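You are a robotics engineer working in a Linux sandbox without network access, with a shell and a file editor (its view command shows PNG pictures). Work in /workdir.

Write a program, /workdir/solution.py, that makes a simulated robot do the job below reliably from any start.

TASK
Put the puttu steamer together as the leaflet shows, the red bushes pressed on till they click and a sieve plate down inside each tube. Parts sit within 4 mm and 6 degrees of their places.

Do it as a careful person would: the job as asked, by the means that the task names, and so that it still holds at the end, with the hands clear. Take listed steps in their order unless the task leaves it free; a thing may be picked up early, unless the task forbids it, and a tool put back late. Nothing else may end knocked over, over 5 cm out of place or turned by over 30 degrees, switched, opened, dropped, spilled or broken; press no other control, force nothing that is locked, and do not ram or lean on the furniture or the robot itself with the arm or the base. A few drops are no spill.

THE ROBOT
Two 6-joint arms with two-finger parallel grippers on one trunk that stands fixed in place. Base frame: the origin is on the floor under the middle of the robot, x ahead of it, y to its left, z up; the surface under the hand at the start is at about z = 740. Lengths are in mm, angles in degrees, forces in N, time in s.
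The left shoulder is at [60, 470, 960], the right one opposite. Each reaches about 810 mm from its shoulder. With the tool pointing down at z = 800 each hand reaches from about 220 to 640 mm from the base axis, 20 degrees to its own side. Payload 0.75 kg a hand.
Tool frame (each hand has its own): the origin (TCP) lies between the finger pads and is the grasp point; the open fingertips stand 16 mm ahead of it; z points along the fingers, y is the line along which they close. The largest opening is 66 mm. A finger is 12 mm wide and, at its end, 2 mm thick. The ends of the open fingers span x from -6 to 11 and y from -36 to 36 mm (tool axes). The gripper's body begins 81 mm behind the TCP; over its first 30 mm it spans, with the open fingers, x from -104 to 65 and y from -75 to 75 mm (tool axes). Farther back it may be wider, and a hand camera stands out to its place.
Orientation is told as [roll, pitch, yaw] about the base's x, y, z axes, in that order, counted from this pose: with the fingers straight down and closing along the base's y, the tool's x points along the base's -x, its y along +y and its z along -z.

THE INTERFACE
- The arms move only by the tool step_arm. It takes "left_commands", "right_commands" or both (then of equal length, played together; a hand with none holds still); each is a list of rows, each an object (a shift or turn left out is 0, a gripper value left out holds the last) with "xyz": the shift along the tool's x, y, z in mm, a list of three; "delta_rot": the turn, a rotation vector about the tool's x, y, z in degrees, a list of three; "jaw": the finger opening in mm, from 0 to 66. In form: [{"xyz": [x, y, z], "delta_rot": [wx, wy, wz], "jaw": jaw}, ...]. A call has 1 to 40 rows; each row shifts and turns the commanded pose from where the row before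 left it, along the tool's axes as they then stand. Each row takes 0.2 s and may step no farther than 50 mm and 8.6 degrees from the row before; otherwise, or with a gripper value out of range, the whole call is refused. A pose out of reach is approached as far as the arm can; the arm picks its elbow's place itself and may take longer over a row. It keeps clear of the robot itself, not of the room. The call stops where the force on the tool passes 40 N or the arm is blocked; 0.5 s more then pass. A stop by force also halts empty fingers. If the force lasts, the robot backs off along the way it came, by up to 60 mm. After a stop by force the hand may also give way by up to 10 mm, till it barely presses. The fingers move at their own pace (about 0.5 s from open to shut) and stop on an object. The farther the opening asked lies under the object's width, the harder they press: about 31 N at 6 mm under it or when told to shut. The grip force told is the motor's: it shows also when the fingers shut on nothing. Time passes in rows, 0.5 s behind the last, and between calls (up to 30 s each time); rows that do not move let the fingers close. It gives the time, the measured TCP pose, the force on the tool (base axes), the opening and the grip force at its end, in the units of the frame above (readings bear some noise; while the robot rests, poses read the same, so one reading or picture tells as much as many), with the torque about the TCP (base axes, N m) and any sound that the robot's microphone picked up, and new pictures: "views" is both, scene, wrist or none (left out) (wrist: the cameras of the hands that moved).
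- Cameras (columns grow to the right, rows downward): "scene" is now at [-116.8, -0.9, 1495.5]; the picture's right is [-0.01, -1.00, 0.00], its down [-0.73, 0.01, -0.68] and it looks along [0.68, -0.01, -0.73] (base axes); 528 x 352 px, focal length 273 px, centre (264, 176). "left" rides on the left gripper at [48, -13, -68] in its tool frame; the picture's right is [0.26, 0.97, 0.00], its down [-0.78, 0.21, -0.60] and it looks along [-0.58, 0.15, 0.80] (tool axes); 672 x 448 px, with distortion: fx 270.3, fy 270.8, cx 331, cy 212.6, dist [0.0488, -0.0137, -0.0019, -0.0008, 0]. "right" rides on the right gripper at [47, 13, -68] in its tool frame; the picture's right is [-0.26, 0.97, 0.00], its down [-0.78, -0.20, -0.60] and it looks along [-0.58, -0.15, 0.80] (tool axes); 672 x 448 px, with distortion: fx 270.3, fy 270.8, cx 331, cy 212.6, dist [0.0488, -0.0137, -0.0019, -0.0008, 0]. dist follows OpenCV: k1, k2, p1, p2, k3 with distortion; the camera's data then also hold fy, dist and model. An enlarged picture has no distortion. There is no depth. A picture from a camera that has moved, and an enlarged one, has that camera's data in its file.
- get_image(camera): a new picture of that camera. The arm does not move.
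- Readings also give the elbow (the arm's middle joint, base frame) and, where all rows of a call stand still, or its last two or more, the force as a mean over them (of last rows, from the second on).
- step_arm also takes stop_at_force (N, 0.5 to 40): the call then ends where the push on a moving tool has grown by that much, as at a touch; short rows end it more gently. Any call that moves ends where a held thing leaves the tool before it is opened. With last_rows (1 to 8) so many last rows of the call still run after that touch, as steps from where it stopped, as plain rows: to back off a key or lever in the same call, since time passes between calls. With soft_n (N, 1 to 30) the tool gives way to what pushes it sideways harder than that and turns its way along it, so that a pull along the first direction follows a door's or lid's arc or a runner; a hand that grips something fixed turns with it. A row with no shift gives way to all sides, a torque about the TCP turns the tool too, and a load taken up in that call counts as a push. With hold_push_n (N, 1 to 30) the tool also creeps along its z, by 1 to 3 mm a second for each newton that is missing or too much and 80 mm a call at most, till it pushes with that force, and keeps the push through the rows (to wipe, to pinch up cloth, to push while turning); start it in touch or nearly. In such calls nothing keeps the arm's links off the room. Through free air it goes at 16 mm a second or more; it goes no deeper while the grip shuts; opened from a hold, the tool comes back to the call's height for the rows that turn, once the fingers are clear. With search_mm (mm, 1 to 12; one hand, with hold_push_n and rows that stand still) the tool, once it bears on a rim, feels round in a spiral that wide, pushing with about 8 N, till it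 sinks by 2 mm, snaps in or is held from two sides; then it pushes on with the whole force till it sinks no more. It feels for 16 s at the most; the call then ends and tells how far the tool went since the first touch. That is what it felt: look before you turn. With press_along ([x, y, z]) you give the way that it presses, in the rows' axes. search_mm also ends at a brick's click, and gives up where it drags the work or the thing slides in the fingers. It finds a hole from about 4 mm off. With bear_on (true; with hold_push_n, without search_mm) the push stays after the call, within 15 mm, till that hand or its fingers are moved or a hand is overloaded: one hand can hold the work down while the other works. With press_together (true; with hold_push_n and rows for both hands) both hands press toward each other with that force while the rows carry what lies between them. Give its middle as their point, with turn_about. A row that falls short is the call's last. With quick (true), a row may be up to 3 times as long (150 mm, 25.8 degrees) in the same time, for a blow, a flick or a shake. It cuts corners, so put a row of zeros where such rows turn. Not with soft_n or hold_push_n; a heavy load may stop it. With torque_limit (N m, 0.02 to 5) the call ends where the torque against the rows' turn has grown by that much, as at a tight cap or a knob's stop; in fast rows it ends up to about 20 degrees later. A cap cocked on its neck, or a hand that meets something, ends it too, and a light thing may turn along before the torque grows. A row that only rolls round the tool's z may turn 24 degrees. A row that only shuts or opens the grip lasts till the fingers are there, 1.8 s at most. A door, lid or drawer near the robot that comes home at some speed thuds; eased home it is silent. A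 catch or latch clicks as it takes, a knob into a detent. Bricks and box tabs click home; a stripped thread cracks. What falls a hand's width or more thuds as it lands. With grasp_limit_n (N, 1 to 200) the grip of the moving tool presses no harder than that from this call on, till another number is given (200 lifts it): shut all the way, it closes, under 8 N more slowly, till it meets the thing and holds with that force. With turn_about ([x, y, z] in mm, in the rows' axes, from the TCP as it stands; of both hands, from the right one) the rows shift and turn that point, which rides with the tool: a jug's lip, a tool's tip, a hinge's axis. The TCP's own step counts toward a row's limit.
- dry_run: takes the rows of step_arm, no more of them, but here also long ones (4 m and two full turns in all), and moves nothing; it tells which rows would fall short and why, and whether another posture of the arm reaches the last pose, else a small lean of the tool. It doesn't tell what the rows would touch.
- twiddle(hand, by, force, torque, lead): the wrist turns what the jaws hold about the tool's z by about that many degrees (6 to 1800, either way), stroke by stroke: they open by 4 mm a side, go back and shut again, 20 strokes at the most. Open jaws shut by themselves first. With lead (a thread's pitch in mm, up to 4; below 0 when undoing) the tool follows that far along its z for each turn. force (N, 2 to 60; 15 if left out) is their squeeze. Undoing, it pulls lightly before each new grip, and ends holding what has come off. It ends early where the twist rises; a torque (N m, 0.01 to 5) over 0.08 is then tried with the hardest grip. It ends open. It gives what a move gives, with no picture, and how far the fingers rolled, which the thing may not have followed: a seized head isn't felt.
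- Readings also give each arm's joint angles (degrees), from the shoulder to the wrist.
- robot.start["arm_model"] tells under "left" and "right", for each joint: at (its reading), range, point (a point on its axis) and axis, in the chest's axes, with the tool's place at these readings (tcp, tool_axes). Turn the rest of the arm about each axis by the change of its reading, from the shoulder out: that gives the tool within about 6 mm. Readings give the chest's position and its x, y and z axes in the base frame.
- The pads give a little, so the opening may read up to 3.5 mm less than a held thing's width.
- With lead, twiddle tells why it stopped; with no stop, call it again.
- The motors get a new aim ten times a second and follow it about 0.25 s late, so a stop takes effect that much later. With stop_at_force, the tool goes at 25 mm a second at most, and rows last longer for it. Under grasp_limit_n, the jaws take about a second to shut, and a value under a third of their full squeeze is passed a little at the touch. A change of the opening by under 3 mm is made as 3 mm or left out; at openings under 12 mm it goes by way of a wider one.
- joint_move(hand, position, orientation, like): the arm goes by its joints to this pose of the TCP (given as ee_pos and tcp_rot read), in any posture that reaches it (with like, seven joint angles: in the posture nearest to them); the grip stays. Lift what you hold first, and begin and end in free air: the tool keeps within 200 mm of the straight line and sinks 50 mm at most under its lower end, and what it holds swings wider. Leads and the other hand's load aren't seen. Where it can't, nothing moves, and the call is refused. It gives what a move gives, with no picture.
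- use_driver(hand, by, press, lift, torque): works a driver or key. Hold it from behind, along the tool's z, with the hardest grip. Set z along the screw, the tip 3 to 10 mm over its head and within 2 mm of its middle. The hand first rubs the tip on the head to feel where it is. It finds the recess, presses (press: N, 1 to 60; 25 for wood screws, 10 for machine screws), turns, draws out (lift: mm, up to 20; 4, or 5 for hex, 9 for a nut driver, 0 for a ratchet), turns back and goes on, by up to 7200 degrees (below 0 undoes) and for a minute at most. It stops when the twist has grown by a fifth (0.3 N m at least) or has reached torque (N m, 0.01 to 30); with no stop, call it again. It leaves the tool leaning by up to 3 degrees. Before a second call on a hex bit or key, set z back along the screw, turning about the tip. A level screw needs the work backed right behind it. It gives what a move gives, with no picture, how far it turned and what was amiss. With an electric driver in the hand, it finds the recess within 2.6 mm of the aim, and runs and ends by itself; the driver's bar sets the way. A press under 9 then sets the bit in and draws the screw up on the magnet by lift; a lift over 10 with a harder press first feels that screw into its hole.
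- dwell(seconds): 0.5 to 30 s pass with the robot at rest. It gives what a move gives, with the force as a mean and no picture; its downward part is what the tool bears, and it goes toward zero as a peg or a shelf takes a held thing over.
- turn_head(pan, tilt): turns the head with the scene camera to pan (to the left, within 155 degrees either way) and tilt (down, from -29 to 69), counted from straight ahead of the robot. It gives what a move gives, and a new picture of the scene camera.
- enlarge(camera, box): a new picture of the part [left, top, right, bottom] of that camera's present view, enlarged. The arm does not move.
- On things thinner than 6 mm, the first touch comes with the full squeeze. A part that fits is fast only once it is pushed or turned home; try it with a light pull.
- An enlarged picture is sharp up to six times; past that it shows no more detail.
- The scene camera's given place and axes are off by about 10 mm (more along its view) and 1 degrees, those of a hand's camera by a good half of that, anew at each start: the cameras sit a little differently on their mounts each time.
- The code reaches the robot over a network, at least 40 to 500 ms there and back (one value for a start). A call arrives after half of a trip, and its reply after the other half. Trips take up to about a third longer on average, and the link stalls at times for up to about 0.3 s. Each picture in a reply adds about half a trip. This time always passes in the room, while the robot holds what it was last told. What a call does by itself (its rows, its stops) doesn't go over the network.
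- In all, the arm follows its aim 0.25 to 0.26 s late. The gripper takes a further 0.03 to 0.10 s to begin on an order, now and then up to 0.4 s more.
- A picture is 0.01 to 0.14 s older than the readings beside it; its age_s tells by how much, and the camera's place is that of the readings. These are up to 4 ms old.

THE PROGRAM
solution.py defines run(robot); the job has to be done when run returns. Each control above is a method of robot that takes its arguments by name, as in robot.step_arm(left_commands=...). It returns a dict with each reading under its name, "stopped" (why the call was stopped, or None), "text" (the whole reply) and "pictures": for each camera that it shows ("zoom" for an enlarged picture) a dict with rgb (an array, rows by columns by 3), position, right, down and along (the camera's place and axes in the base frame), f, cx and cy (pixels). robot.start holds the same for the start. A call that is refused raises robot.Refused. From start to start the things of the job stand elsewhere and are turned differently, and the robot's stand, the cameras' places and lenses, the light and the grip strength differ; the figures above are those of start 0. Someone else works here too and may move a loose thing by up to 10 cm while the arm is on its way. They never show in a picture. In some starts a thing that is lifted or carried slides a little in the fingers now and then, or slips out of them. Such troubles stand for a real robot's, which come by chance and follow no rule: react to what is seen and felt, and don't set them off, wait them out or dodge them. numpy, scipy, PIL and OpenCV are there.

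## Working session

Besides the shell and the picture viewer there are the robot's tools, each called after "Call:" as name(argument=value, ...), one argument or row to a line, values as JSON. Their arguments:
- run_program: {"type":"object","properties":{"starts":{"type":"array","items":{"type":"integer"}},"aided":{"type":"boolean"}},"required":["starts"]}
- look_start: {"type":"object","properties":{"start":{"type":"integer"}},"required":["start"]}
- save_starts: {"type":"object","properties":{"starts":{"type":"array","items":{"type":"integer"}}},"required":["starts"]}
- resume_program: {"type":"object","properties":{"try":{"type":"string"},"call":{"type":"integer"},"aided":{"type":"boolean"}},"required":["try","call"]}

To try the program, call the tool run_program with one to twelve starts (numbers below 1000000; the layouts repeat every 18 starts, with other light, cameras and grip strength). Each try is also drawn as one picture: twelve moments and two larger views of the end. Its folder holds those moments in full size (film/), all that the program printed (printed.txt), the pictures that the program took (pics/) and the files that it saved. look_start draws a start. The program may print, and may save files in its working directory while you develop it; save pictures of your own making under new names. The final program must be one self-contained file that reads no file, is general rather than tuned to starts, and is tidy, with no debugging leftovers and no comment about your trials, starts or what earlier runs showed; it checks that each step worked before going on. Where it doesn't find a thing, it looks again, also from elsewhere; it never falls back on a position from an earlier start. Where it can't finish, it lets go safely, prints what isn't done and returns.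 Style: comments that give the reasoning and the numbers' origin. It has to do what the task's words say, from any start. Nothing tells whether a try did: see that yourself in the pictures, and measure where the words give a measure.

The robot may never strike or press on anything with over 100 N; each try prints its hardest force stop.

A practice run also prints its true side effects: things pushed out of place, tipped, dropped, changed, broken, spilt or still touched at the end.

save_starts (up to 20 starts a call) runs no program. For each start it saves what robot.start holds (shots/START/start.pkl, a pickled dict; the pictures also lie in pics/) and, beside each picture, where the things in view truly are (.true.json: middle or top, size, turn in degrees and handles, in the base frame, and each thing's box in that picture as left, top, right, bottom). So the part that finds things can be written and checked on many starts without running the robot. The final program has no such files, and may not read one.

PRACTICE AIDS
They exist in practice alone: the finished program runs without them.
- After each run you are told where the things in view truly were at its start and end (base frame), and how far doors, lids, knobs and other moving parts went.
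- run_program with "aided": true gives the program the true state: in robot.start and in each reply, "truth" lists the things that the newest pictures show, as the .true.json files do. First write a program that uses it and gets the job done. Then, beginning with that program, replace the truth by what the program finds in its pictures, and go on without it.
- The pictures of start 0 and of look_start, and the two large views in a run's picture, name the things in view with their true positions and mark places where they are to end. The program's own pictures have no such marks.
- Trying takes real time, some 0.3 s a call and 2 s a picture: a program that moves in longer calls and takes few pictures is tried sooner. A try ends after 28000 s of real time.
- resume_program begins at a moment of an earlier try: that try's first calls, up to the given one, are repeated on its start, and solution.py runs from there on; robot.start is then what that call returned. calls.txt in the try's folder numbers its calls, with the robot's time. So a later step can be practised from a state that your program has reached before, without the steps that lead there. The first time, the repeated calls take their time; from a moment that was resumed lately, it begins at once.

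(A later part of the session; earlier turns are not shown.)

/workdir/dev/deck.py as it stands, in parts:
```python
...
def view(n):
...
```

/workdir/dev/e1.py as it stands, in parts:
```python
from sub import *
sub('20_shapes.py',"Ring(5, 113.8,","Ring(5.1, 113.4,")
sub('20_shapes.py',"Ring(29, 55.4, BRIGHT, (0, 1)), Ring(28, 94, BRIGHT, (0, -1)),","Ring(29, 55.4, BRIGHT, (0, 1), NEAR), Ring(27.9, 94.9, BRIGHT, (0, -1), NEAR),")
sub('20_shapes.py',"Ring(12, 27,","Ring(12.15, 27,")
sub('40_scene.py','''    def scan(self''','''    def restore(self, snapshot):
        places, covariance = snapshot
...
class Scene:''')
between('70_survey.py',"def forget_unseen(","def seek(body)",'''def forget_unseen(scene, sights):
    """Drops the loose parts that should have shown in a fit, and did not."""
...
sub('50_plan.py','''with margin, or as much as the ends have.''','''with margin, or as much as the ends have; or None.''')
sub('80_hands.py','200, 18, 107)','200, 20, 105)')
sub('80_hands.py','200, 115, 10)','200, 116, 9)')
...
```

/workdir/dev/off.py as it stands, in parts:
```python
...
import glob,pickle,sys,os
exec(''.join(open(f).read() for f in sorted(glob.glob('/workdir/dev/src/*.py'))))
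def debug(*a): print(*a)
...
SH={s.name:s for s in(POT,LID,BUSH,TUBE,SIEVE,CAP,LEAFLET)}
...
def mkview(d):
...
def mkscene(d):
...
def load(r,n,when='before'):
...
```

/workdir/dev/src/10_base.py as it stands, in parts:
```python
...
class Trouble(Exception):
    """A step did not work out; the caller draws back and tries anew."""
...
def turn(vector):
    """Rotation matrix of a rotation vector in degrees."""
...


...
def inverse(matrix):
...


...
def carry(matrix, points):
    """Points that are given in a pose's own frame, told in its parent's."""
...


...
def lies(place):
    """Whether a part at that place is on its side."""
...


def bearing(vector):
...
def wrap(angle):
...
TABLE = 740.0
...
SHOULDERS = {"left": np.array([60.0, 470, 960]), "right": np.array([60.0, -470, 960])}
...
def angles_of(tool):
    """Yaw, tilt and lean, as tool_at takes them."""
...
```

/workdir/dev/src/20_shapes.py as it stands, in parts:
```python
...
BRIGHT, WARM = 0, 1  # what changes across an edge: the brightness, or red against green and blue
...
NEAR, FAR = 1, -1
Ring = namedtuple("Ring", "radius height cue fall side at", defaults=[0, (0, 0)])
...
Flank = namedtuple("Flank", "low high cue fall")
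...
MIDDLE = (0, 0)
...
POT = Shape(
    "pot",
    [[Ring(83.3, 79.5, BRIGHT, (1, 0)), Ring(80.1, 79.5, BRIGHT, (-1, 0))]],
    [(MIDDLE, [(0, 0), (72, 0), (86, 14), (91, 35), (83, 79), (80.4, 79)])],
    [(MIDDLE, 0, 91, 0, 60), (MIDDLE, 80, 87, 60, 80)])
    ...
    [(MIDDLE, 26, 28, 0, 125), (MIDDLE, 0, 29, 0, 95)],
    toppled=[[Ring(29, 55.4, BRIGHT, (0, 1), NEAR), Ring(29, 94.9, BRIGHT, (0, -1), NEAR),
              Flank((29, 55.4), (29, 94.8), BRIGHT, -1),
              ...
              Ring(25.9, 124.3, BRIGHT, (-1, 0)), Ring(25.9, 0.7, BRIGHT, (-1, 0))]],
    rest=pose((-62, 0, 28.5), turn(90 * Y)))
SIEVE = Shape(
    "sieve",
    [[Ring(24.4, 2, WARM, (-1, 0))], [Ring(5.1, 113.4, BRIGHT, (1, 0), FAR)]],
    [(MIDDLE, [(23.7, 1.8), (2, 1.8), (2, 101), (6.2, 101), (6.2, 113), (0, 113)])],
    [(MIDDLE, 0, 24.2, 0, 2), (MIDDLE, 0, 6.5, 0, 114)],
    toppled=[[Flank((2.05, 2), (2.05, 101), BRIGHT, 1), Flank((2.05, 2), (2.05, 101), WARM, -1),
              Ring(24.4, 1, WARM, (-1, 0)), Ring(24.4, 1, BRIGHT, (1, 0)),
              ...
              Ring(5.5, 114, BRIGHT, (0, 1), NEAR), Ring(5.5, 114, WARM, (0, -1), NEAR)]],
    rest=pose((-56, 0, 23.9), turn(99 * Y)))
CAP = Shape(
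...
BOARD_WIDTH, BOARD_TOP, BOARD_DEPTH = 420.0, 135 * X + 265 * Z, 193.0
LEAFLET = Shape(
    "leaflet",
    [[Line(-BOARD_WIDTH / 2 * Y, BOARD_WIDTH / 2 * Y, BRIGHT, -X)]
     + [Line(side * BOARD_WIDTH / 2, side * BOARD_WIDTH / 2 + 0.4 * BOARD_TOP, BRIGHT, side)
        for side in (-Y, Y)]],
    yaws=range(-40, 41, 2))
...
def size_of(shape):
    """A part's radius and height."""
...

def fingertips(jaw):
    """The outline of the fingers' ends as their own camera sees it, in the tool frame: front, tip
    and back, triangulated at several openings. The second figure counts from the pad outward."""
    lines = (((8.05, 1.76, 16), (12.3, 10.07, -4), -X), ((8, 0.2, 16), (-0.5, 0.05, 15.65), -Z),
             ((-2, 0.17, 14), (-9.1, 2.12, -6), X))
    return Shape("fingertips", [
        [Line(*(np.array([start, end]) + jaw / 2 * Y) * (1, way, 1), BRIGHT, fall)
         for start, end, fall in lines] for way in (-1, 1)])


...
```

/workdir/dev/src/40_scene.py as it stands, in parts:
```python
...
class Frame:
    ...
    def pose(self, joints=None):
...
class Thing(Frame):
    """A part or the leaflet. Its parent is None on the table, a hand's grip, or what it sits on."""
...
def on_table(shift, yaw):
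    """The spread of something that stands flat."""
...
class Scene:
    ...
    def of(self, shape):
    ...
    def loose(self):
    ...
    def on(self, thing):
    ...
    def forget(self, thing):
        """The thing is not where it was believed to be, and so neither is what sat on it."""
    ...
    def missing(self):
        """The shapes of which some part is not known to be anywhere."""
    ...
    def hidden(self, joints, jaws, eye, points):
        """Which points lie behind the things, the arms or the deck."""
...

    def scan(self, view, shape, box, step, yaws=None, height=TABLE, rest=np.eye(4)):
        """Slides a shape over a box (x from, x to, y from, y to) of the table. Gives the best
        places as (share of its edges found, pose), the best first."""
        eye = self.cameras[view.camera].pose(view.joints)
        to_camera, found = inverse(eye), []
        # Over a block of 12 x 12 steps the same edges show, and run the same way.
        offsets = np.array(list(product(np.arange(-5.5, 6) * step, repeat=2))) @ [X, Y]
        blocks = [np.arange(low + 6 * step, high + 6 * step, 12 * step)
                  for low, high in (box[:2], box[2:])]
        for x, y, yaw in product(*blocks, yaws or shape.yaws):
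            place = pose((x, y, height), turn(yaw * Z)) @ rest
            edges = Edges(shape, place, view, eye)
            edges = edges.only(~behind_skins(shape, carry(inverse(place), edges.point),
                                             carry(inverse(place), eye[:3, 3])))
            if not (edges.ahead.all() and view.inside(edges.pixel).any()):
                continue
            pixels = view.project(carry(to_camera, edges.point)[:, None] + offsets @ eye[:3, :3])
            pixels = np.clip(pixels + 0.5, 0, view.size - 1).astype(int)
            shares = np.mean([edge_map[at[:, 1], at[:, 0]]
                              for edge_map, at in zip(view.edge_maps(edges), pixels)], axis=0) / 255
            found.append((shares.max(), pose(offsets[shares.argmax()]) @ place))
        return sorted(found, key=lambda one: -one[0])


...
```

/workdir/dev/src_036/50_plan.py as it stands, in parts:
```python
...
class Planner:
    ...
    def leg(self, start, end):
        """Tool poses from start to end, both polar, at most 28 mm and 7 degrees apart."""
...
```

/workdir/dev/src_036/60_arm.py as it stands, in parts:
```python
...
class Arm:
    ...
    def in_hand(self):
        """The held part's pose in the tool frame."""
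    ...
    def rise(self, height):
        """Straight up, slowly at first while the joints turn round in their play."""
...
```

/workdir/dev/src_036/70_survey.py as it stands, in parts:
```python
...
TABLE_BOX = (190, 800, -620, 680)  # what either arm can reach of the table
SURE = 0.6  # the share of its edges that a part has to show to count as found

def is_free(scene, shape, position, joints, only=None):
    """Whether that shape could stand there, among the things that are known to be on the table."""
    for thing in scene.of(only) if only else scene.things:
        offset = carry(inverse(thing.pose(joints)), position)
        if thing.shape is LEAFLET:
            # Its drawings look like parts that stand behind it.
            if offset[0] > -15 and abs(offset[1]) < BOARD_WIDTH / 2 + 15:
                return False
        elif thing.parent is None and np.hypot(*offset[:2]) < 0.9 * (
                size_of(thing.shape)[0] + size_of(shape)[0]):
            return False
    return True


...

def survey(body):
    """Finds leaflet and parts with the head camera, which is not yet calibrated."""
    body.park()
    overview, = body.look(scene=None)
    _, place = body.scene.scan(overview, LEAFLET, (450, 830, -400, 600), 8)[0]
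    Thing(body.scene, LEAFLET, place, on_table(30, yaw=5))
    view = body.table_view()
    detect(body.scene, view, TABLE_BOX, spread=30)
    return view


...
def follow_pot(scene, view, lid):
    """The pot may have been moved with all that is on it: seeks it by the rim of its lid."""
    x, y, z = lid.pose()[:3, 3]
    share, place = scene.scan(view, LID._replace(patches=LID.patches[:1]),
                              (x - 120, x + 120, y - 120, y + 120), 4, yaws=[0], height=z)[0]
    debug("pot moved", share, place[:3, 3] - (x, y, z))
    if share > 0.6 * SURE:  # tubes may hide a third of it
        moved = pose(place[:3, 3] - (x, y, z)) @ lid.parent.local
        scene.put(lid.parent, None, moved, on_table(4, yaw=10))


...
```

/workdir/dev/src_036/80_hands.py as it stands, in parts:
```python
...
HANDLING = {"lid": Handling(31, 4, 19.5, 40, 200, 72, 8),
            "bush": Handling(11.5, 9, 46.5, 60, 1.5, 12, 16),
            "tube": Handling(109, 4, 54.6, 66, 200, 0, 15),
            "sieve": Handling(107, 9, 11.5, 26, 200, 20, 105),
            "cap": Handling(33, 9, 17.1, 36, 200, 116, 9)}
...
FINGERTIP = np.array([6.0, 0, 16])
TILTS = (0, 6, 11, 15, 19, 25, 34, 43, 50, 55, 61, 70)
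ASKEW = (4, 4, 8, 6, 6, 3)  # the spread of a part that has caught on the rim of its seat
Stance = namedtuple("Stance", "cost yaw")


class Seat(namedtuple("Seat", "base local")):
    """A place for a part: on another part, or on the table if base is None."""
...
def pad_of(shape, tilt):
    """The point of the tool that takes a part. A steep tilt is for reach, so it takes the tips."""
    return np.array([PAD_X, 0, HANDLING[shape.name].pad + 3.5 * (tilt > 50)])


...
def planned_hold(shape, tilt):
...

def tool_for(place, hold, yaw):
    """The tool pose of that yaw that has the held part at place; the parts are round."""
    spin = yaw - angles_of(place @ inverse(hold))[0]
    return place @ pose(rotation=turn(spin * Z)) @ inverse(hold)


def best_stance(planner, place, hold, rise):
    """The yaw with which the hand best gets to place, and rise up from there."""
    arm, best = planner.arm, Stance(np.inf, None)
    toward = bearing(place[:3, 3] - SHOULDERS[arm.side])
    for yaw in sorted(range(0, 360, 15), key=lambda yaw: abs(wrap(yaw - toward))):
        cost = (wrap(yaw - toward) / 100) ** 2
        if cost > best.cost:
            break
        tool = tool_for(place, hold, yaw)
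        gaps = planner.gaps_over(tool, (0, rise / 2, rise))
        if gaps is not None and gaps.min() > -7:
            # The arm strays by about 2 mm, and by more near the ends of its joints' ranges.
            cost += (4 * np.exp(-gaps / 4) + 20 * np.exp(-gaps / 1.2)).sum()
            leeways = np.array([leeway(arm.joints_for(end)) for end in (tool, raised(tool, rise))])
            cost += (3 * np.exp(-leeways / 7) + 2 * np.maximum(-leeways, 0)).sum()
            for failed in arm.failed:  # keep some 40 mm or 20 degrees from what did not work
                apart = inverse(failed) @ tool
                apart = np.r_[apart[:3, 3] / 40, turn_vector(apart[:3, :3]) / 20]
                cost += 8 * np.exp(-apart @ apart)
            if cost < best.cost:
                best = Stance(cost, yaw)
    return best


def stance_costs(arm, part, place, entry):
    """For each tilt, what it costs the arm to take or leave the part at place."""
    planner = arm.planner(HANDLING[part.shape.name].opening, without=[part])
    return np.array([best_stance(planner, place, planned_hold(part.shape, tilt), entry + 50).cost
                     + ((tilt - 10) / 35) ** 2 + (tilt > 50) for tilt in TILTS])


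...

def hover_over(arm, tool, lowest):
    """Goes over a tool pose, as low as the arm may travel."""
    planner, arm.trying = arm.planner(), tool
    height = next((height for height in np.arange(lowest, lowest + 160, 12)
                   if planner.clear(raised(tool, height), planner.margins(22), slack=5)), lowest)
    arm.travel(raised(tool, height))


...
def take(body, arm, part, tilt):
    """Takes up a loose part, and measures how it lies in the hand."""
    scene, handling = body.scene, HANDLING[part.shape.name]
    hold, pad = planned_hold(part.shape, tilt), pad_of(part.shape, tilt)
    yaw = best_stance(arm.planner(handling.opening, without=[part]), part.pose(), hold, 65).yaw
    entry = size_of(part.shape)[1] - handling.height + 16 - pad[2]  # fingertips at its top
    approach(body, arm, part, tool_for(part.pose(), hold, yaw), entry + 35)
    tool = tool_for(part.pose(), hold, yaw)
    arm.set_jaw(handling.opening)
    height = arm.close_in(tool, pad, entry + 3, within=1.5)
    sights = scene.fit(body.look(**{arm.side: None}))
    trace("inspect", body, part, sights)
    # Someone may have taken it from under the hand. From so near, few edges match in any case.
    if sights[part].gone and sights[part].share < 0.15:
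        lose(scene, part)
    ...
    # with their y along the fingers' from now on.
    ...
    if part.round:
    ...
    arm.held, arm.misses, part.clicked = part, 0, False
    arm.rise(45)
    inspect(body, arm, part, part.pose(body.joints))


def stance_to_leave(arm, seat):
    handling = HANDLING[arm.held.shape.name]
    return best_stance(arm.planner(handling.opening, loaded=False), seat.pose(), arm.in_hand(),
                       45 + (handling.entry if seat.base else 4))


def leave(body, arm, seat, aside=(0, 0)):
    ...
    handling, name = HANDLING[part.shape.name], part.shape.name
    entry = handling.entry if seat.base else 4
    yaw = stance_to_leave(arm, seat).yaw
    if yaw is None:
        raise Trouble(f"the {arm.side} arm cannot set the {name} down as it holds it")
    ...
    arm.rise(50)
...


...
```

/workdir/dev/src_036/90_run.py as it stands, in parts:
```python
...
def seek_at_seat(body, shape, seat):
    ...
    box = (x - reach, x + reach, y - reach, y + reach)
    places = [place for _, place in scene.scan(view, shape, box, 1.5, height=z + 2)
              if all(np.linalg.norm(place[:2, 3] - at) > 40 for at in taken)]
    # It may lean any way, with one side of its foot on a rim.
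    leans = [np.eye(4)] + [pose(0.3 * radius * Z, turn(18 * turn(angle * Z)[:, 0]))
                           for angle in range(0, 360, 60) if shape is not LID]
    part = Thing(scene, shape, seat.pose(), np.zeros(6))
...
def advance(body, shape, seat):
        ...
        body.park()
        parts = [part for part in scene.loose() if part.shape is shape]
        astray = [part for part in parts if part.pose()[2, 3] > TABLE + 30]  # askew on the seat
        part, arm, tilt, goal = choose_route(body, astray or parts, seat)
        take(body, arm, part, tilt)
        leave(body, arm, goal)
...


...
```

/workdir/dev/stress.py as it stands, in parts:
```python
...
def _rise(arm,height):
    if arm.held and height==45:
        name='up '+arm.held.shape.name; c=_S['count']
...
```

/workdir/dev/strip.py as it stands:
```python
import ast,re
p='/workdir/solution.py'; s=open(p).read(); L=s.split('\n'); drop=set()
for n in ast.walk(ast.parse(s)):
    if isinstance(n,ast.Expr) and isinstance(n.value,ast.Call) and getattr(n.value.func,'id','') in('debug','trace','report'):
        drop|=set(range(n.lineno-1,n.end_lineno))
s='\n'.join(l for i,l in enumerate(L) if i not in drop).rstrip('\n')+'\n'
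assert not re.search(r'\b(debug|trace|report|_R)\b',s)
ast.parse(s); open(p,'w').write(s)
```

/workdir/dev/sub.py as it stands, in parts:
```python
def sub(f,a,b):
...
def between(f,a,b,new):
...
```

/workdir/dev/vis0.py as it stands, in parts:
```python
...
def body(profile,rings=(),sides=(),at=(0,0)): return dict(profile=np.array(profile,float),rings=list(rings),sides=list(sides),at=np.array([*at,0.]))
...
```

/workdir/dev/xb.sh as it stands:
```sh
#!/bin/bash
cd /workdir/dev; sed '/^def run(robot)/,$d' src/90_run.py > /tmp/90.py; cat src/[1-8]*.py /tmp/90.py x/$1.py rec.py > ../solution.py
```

View /workdir/pics/a.png

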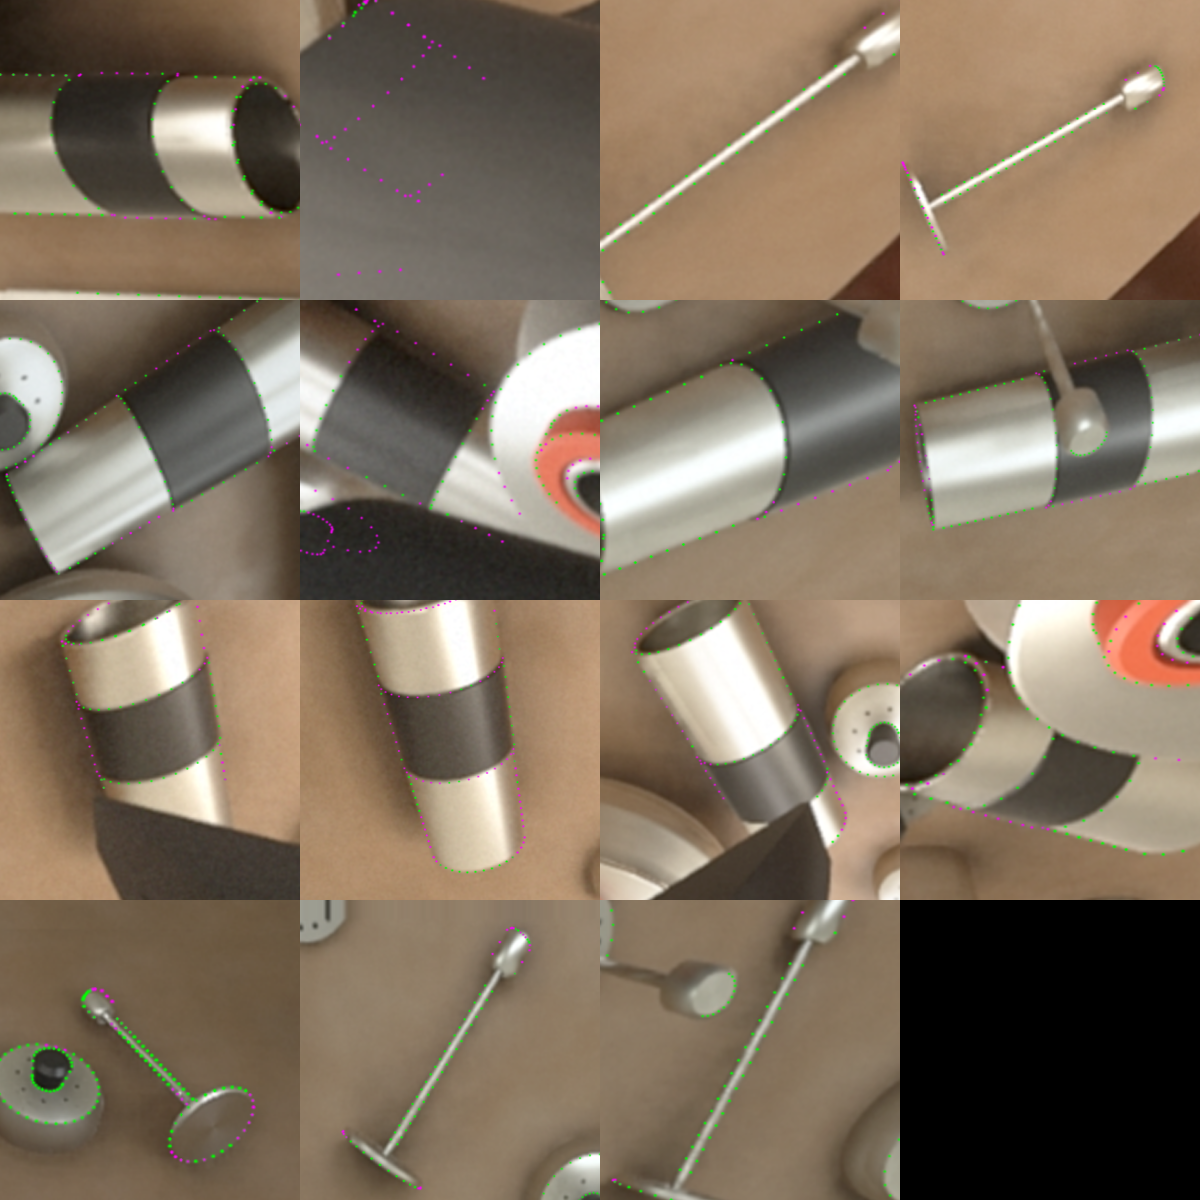

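```bash
cd /workdir/dev; python3 - <<'EOF'
import sys; sys.path.insert(0,'/workdir/dev')
from sub import *
f='20_shapes.py'
between(f,'''    toppled=[[Ring(29, 55.4''','''    rest=pose((-62''','''    toppled=[[Ring(29, 55.4, BRIGHT, (0, 1), NEAR), Ring(28.5, 94.9, BRIGHT, (0, -1), NEAR),
              Ring(28, 0, BRIGHT, (0, -1), NEAR), Ring(28, 0, WARM, (0, 1), NEAR),
              Ring(25.9, 124.3, BRIGHT, (-1, 0)), Ring(28, 125, BRIGHT, (0, 1), NEAR),
              Flank((28, 0), (28, 55), BRIGHT, 1), Flank((28, 95), (28, 125), BRIGHT, 1),
              Flank((28, 0), (28, 55), WARM, -1), Flank((29, 55), (29, 95), WARM, -1)]],
''')
between(f,'''    toppled=[[Flank((2.05''','''    rest=pose((-56''','''    toppled=[[Flank((2.05, 2), (2.05, 101), WARM, -1), Ring(24.4, 1, WARM, (-1, 0)),
              Ring(24.4, 1, BRIGHT, (1, 0)), Flank((5.7, 101), (5.7, 114), WARM, -1),
              Ring(5.3, 113.6, BRIGHT, (0, 1), NEAR), Ring(5.3, 113.6, WARM, (0, -1), NEAR)]],
''')
sub(f,'''def fingertips(jaw):''','''def axis_of(shape, place):
    """Points from the foot to the top of a part at that place."""
    return carry(place, np.linspace(0 * Z, size_of(shape)[1] * Z, 7))


def fingertips(jaw):''')
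f='70_survey.py'
between(f,'''def is_free(''','''def survey(''','''def is_behind_leaflet(scene, point):
    """Whether a point is under or behind the board, whose drawings look like parts there."""
    x, y, _ = carry(inverse(scene.of(LEAFLET)[0].pose()), point)
    return x > -15 and abs(y) < BOARD_WIDTH / 2 + 15


def room_at(scene, points, without=None):
    """How far these points are from the parts on the table, as seen from above."""
    return min((cdist(points[:, :2], axis_of(part.shape, part.pose())[:, :2]).min()
                - size_of(part.shape)[0] for part in scene.loose() if part is not without),
               default=np.inf)


def candidates(scene, view, shape, box):
    """Where in the box the view seems to show that shape, as (share of its edges, place). Coarse
    scans come first; the best places of each are scanned again in steps of 1 mm."""
    step = 4 if view.camera == "scene" else 2.5  # in either about 2 px, the edge maps' leeway
    round_shape = shape._replace(patches=[one for one in shape.patches if one[0].at == MIDDLE])
    scans = [(round_shape, [0], shape.yaws, np.eye(4))]
    if shape.toppled and scene.known_table is not None:  # at first all parts stand
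        scans.append((shape, range(0, 360, 5), (-3, -1.5, 0, 1.5, 3), shape.rest))
    for coarse_shape, yaws, turns, rest in scans:
        for share, place in scene.scan(view, coarse_shape, box, step, yaws, rest=rest)[:30]:
            if share > 0.6 * SURE:
                spot = place @ inverse(rest)
                x, y = spot[:2, 3]
                yield from scene.scan(view, shape, (x - 6, x + 6, y - 6, y + 6), 1,
                                      bearing(spot[:, 0]) + np.array(turns), rest=rest)[:1]


def detect(scene, view, box, spread):
    """Adds to the scene those missing parts that the view shows in the box."""
    eye = scene.cameras[view.camera].pose(view.joints)[:3, 3]
    found = [(share, shape, place) for shape in scene.missing()
             for share, place in candidates(scene, view, shape, box) if share > SURE]
    # The surest first: one part's edges may pass for another's, on its place or behind it.
    for share, shape, place in sorted(found, key=lambda one: -one[0]):
        axis, radius = axis_of(shape, place), size_of(shape)[0]
        # The point that has to be in sight, and the room that is needed; parts may touch.
        shown, needed = (axis[3], -10) if lies(place) else (axis[-(shape is not SIEVE)], radius - 12)
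        if (shape in scene.missing() and room_at(scene, axis) > needed
                and not is_behind_leaflet(scene, axis[3])
                and not scene.hidden(view.joints, view.jaws, eye, shown[None])[0]):
            debug("detect", view.camera, shape.name, round(float(share), 2), place[:2, 3].round(), lies(place))
            Thing(scene, shape, place, on_table(spread, yaw=5 * (shape is not POT)))


''')
sub('40_scene.py','''product(*blocks, yaws or shape.yaws)''','''product(*blocks, yaws)''')
sub('40_scene.py','''box, step, yaws=None, height=TABLE''','''box, step, yaws=(0,), height=TABLE''')
sub(f,'''(450, 830, -400, 600), 8)[0]''','''(450, 830, -400, 600), 8, LEAFLET.yaws)[0]''')
sub(f,'''4, yaws=[0], height=z)[0]''','''4, height=z)[0]''')
sub('90_run.py','''scene.scan(view, shape, box, 1.5, height=z + 2)''','''scene.scan(view, shape, box, 1.5, shape.yaws, z + 2)''')
EOF
cat > /tmp/a.py <<'EOF'
exec(open('/workdir/dev/off.py').read())
import time
cv2.setNumThreads(1)
D=pickle.load(open('/workdir/dev/lying.pkl','rb'))
for r,name,p,vs in D[int(sys.argv[1])::2]:
    sh=SH[name]; k=0
    for sd,w in vs:
        if w['camera']!='scene':
            k+=1
            if k>2: continue
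        s=mkscene(sd); v=mkview(w); s.known_table=1; t0=time.process_time()
        for t in list(s.loose()):
            if t.shape is sh and np.linalg.norm(t.pose()[:2,3]-p[:2])<70 and r=='036_start3': s.forget(t)
        box=TABLE_BOX if v.camera=='scene' else (p[0]-100,p[0]+120,p[1]-130,p[1]+110)
        C=sorted(candidates(s,v,sh,box),key=lambda c:-c[0]); eye=s.cameras[v.camera].pose(v.joints)[:3,3]; out=[]
        for share,P in C:
            ax=axis_of(sh,P); shown,needed=(ax[3],-10) if lies(P) else (ax[-(sh is not SIEVE)],size_of(sh)[0]-12)
            ok=room_at(s,ax)>needed and not is_behind_leaflet(s,ax[3]) and not s.hidden(v.joints,v.jaws,eye,shown[None])[0]
            key=('L' if lies(P) else 'U',int(np.linalg.norm(ax[3,:2]-p[:2])//15*15),int(round(bearing(P[:,2])/30)*30) if lies(P) else 0)
            if ok and key not in [o[1] for o in out]: out.append((round(float(share),2),key))
        print(r,name,v.camera,round(time.process_time()-t0),'s',out[:4],flush=True)
EOF
export OPENBLAS_NUM_THREADS=1; (python3 /tmp/a.py 0 > /tmp/o0 &  python3 /tmp/a.py 1 > /tmp/o1; wait); cat /tmp/o0 /tmp/o1
```

```text
Traceback (most recent call last):
  File "/tmp/a.py", line 18, in <module>
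    ok=room_at(s,ax)>needed and not is_behind_leaflet(s,ax[3]) and not s.hidden(v.joints,v.jaws,eye,shown[None])[0]
       ~~~~~~~^^^^^^
TypeError: room_at() missing 1 required positional argument: 'spot'
Traceback (most recent call last):
  File "/tmp/a.py", line 18, in <module>
    ok=room_at(s,ax)>needed and not is_behind_leaflet(s,ax[3]) and not s.hidden(v.joints,v.jaws,eye,shown[None])[0]
       ~~~~~~~^^^^^^
TypeError: room_at() missing 1 required positional argument: 'spot'
```

```bash
cd /workdir/dev; python3 - <<'EOF'
import sys; sys.path.insert(0,'/workdir/dev')
from sub import *
f='80_hands.py'
sub(f,'''TILTS = (0, 6, 11, 15, 19, 25, 34, 43, 50, 55, 61, 70)
''','''TILTS = (0, 6, 11, 15, 19, 25, 34, 43, 50, 55, 61, 70)
# To stand up a toppled part, the tilts at taking and at leaving it make a right angle between
# them. The tilts listed are those at leaving; either side of the hand may be the upper one.
RIGHTING_TILTS = (*range(-80, -20, 9), *range(26, 81, 9))
''')
sub(f,'''3.5 * (tilt > 50)])''','''3.5 * (abs(tilt) > 50)])''')
between(f,'''def tool_for(''','''def best_stance(''','''def tool_for(place, hold, yaw):
    """The tool pose of that yaw that has the held part at place; the parts are round. A part on
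    its side leaves no choice of yaw: the tool comes from above."""
    if lies(place):
        spin = bearing(-place[2]) - bearing(hold[2])
    else:
        spin = yaw - angles_of(place @ inverse(hold))[0]
    return place @ pose(rotation=turn(spin * Z)) @ inverse(hold)


def on_steamer(place):
    return place[2, 3] > TABLE + 50  # the lowest seat is the lid's, at 72


def entry_at(shape, place):
    """How far over that place a part is clear of what it stands on."""
    return HANDLING[shape.name].entry if on_steamer(place) else 4


''')
sub(f,'''    for yaw in sorted(range(0, 360, 15), key=lambda yaw: abs(wrap(yaw - toward))):
''','''    yaws = [toward] if lies(place) else range(0, 360, 15)
    for yaw in sorted(yaws, key=lambda yaw: abs(wrap(yaw - toward))):
''')
between(f,'''def stance_costs(''','''def hover_over(''','''def stance_for(arm, part, place, tilts):
    """For each tilt, the best stance in which the arm takes or leaves the part at place."""
    planner = arm.planner(HANDLING[part.shape.name].opening, without=[part])
    return [best_stance(planner, place, planned_hold(part.shape, tilt),
                        entry_at(part.shape, place) + 50) for tilt in tilts]


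def stance_costs(arm, part, place, tilts=TILTS):
    """The costs of those stances. A slight tilt is best, and a grip by the tips is less sure."""
    costs = [stance.cost for stance in stance_for(arm, part, place, tilts)]
    return costs + ((np.abs(tilts) - 10) / 35) ** 2 + (np.abs(tilts) > 50)


def free_spots(body, part, arms):
    """The best places on the table for a part that these arms are to handle. The table's edges
    are not known, so only the area among the places where parts stood at first is used."""
    scene, spots = body.scene, []
    for spot in np.array(list(product(range(270, 720, 30), range(-450, 600, 30), [TABLE]))):
        room = room_at(scene, spot[None], without=part) - size_of(part.shape)[0]
        if (room > 25 and not is_behind_leaflet(scene, spot)
                and cv2.pointPolygonTest(scene.known_table, spot[:2].tolist(), True) > -15):
            reach = max(np.linalg.norm((spot - SHOULDERS[arm.side])[:2]) for arm in arms)
            spots.append((min(room, 70) - 0.5 * max(reach - 540, 0), pose(spot)))
    return [place for _, place in sorted(spots, key=lambda spot: -spot[0])[:6]]


def routes_to(body, parts, seat):
    """The ways of standing parts to the seat, each as its cost and its first leg. A part is left
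    with the tilt it was taken with. If no arm can do both, it is first left on the table: for the
    other arm, or for another tilt."""
    arms, detour = list(body.arms.values()), 5  # the price of one more taking and leaving
    leaves = [stance_costs(arm, parts[0], seat.pose()) for arm in arms]
    routes, second = [], np.argmin(np.min(leaves, axis=1))
    for part in parts:
        takes = [stance_costs(arm, part, part.pose()) for arm in arms]
        routes += [(cost, part, arm, tilt, seat) for arm, take, leave in zip(arms, takes, leaves)
                   for tilt, cost in zip(TILTS, take + leave)]
        first = np.argmin(np.min(takes, axis=1))
        if min(route[0] for route in routes) > takes[first].min() + leaves[second].min() + detour:
            for place in free_spots(body, part, (arms[first], arms[second])):
                onward = (stance_costs(arms[second], part, place) + leaves[second]).min()
                costs = takes[first] + stance_costs(arms[first], part, place) + detour + onward
                routes += [(cost, part, arms[first], tilt, Seat(None, place))
                           for tilt, cost in zip(TILTS, costs)]
    return routes


def routes_upright(body, parts):
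    """The ways to stand up one of these toppled parts on the table."""
    routes = []
    for part, arm in product(parts, body.arms.values()):
        takes = stance_costs(arm, part, part.pose(), RIGHTING_TILTS)
        tilts, takes = np.compress(takes < np.inf, RIGHTING_TILTS), takes[takes < np.inf]
        for place in free_spots(body, part, [arm]):
            routes += [(cost, part, arm, tilt, Seat(None, place))
                       for tilt, cost in zip(tilts, takes + stance_costs(arm, part, place, tilts))]
    return routes


def choose_route(body, shape, seat):
    """The first leg of the best way of a part to the seat, as (part, arm, tilt, goal). One that
    lies askew on the steamer goes first; toppled ones go last, when there is more room."""
    parts = [part for part in body.scene.loose() if part.shape is shape]
    astray = [part for part in parts if on_steamer(part.pose())]
    standing = astray or [part for part in parts if not lies(part.pose())]
    routes = routes_to(body, standing, seat) if standing else routes_upright(body, parts)
    cost, *leg = min(routes, key=lambda route: route[0], default=[np.inf])
    if cost == np.inf:
        raise Trouble(f"neither arm can bring a {shape.name} to its place")
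    debug("route", leg[0].shape.name, leg[0].pose()[:2, 3].round(), "LYING" * int(lies(leg[0].pose())), round(cost, 1), leg[1].side, leg[2],
          leg[3].pose()[:3, 3].round())
    return leg


''')
sub(f,'''    yaw = best_stance(arm.planner(handling.opening, without=[part]), part.pose(), hold, 65).yaw
    entry = size_of(part.shape)[1] - handling.height + 16 - pad[2]  # fingertips at its top
''','''    (_, yaw), = stance_for(arm, part, part.pose(), [tilt])
    radius, top = size_of(part.shape)
    # At entry the fingertips are level with its top; lift takes it well clear of where it stood.
    entry = (radius if lies(part.pose()) else top - handling.height) + FINGERTIP[2] - pad[2]
    lift = entry_at(part.shape, part.pose()) + 40
''')
sub(f,'''    arm.rise(45)
''','''    arm.rise(lift)
''')
sub(f,'''    handling = HANDLING[arm.held.shape.name]
    return best_stance(arm.planner(handling.opening, loaded=False), seat.pose(), arm.in_hand(),
                       45 + (handling.entry if seat.base else 4))
''','''    shape, place = arm.held.shape, seat.pose()
    planner = arm.planner(HANDLING[shape.name].opening, loaded=False)
    return best_stance(planner, place, arm.in_hand(), entry_at(shape, place) + 45)
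''')
sub(f,'''    entry = handling.entry if seat.base else 4
    yaw = stance_to_leave(arm, seat).yaw
''','''    entry, yaw = entry_at(part.shape, seat.pose()), stance_to_leave(arm, seat).yaw
''')
f='90_run.py'
sub(f,'''        parts = [part for part in scene.loose() if part.shape is shape]
        astray = [part for part in parts if part.pose()[2, 3] > TABLE + 30]  # askew on the seat
        part, arm, tilt, goal = choose_route(body, astray or parts, seat)
''','''        part, arm, tilt, goal = choose_route(body, shape, seat)
''')
sub(f,'''              if all(np.linalg.norm(place[:2, 3] - at) > 40 for at in taken)]
''','''              if all(np.linalg.norm(place[:2, 3] - at) > 40 for at in taken)]
    if shape is SIEVE:  # only its knob shows, but the tube keeps its plate in the middle
        places = []
''')
s=open('stress.py').read().replace('height==45','height==44'); open('stress.py','w').write(s)
EOF
export OPENBLAS_NUM_THREADS=1; (python3 /tmp/a.py 0 > /tmp/o0 &  python3 /tmp/a.py 1 > /tmp/o1; wait); cat /tmp/o0 /tmp/o1
```

```text
Still running in the background as job /tmp/bash_jobs.1000/cd6037e34dcd (pid 25767).
```

```bash
cat /tmp/o0 /tmp/o1 | sed 's/036_start//'
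```

```text
34 tube left 23 s [(0.81, ('L', 0, 90)), (0.62, ('L', 0, -90)), (0.57, ('L', 15, -90)), (0.54, ('L', 0, 120))]
34 tube left 21 s []
34 tube scene 130 s [(0.48, ('L', 0, 90)), (0.46, ('L', 0, 120)), (0.42, ('L', 0, -90)), (0.39, ('U', 90, 0))]
4 tube right 26 s [(0.87, ('L', 0, -180)), (0.62, ('L', 0, -150)), (0.58, ('L', 0, 0)), (0.52, ('L', 0, 180))]
4 tube left 26 s [(0.56, ('L', 0, -180)), (0.52, ('L', 0, -150)), (0.45, ('L', 0, -120)), (0.44, ('L', 15, 0))]
9 tube right 25 s [(0.61, ('L', 0, -150)), (0.43, ('L', 0, 30)), (0.42, ('L', 30, 30)), (0.42, ('L', 0, -120))]
9 tube right 28 s [(0.79, ('L', 0, -150)), (0.52, ('L', 0, -120)), (0.47, ('L', 0, 30)), (0.43, ('L', 30, 30))]
9 tube scene 122 s [(0.86, ('L', 0, -150)), (0.57, ('L', 0, 30)), (0.54, ('L', 0, -120)), (0.54, ('L', 30, 30))]
3 sieve scene 81 s [(0.79, ('L', 0, 30)), (0.49, ('L', 15, -150)), (0.49, ('L', 0, -150))]
34 sieve left 15 s [(0.7, ('L', 0, 150)), (0.62, ('L', 0, -30)), (0.5, ('L', 0, 0)), (0.43, ('L', 105, 90))]
34 sieve left 18 s [(0.78, ('L', 0, 150)), (0.62, ('L', 0, -30)), (0.46, ('L', 90, 180)), (0.44, ('L', 0, 120))]
34 sieve scene 84 s [(0.78, ('L', 0, 150)), (0.5, ('L', 0, -30)), (0.37, ('U', 465, 0))]
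4 tube right 23 s [(0.76, ('L', 0, 120)), (0.58, ('L', 0, -60)), (0.52, ('L', 120, 90)), (0.5, ('L', 15, -60))]
4 tube right 25 s [(0.88, ('L', 0, 120)), (0.6, ('L', 0, -60)), (0.52, ('L', 60, -60)), (0.42, ('L', 0, 150))]
4 tube scene 130 s [(0.75, ('L', 0, 120)), (0.55, ('L', 225, -180)), (0.54, ('L', 15, -60)), (0.5, ('L', 60, -60))]
035_start34 tube right 26 s [(0.73, ('L', 0, 150)), (0.54, ('L', 0, -30)), (0.52, ('L', 0, 120)), (0.47, ('L', 60, -120))]
035_start34 tube left 22 s [(0.68, ('L', 0, 150)), (0.49, ('L', 0, -30)), (0.47, ('L', 0, 120)), (0.42, ('L', 15, -30))]
035_start34 tube scene 135 s [(0.93, ('L', 0, 150)), (0.69, ('L', 0, -30)), (0.59, ('L', 15, -30)), (0.54, ('L', 60, -30))]
0 sieve right 17 s [(0.78, ('L', 0, 120)), (0.51, ('L', 60, -150)), (0.51, ('L', 45, -150)), (0.49, ('L', 0, -60))]
0 sieve right 16 s [(0.78, ('L', 0, 120)), (0.52, ('L', 0, -30)), (0.51, ('L', 0, 150)), (0.46, ('L', 30, -30))]
0 sieve scene 82 s [(0.72, ('L', 0, 120)), (0.46, ('L', 435, 0)), (0.44, ('L', 450, 0)), (0.44, ('L', 420, 0))]
```

```bash
cd /workdir/dev; ls; wc -l src/*.py; cat build.sh; cat stress.py
```

```text
G.pkl
base.py
brief.py
build.sh
cal.py
cal2.py
cams0.pkl
cams3.pkl
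cams6.pkl
deck.py
e1.py
edgestat.py
fing.py
fing2.py
fr.py
fr2.py
geo0.py
geo1.py
geo2.py
grip.py
k1.py
k2.py
k3.py
kin0.py
lying.pkl
mont.py
moves.py
off.py
plant.py
plot.py
pnp.py
rec.py
show.py
slide.py
src
src_025
src_028
src_034
src_036
stress.py
strip.py
sub.py
t1.py
t2.py
t3.py
t4.py
tr.py
trk.py
tune.py
vis0.py
x
xb.sh
  168 src/10_base.py
  165 src/20_shapes.py
  133 src/30_view.py
  317 src/40_scene.py
  156 src/50_plan.py
  265 src/60_arm.py
  141 src/70_survey.py
  361 src/80_hands.py
  208 src/90_run.py
 1914 total
#!/bin/bash
# build.sh [dev|stress] : joins the modules into solution.py
cd /workdir/dev; cat src/*.py > ../solution.py
if [ -n "$1" ]; then cat rec.py >> ../solution.py; else python3 strip.py; fi
if [ -n "$1" -a "$1" != dev ]; then cat $1.py >> ../solution.py; fi
python3 -c "import ast;ast.parse(open('/workdir/solution.py').read())"


# ---- forced slips
_rng=np.random.default_rng(); _S={'at':None,'count':{}}
_leave0=leave
def leave(body,arm,seat,aside=(0,0)):
    name=arm.held.shape.name; c=_S['count']; _S['at']=None
    if c.get(name,0)<{'lid':1,'bush':2,'tube':3,'sieve':1,'cap':2}[name] and _rng.random()<(0.6 if seat.base else 0.25):
        c[name]=c.get(name,0)+1; e=HANDLING[name].entry if seat.base else 0
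        _S['at']=seat.pose()[2,3]+e+_rng.uniform(12,40); _S['seat']=seat.pose()
    try: _leave0(body,arm,seat,aside)
    finally: _S['at']=None
_track0=Arm.track
def _track(arm,tool,point,gain=0.6):
    if arm.held and _S['at'] and arm.held.pose(arm.body.joints)[2,3]<_S['at']:
        _S['at']=None; debug('FORCED SLIP',arm.held.shape.name,(inverse(_S['seat'])@arm.held.pose(arm.body.joints))[:3,3])
        arm.body.call(arm.body.robot.step_arm,**{arm.side+'_commands':[{'jaw':min(66,arm.body.jaws[arm.side]+5)}]})
        arm.set_jaw(0)
    return _track0(arm,tool,point,gain)
Arm.track=_track
_seek0=seek
def seek(body):
    r=_seek0(body); debug('truth',[(_TN.get(x['name']),np.round(x['centre']).tolist(),x.get('tilt')) for x in _R.truth if (x.get('tilt') or 0)>1]); return r

_rise0=Arm.rise
def _rise(arm,height):
    if arm.held and height==44:
        name='up '+arm.held.shape.name; c=_S['count']
        if c.get(name,0)<(2 if 'tube' in name or 'sieve' in name else 1) and _rng.random()<0.4:
            c[name]=c.get(name,0)+1; h=_rng.uniform(15,36); _rise0(arm,h); debug('FORCED SLIP at rise',name,round(h))
            arm.body.call(arm.body.robot.step_arm,**{arm.side+'_commands':[{'jaw':min(66,arm.body.jaws[arm.side]+5)}]}); arm.set_jaw(0); height-=h
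    _rise0(arm,height)
Arm.rise=_rise
```

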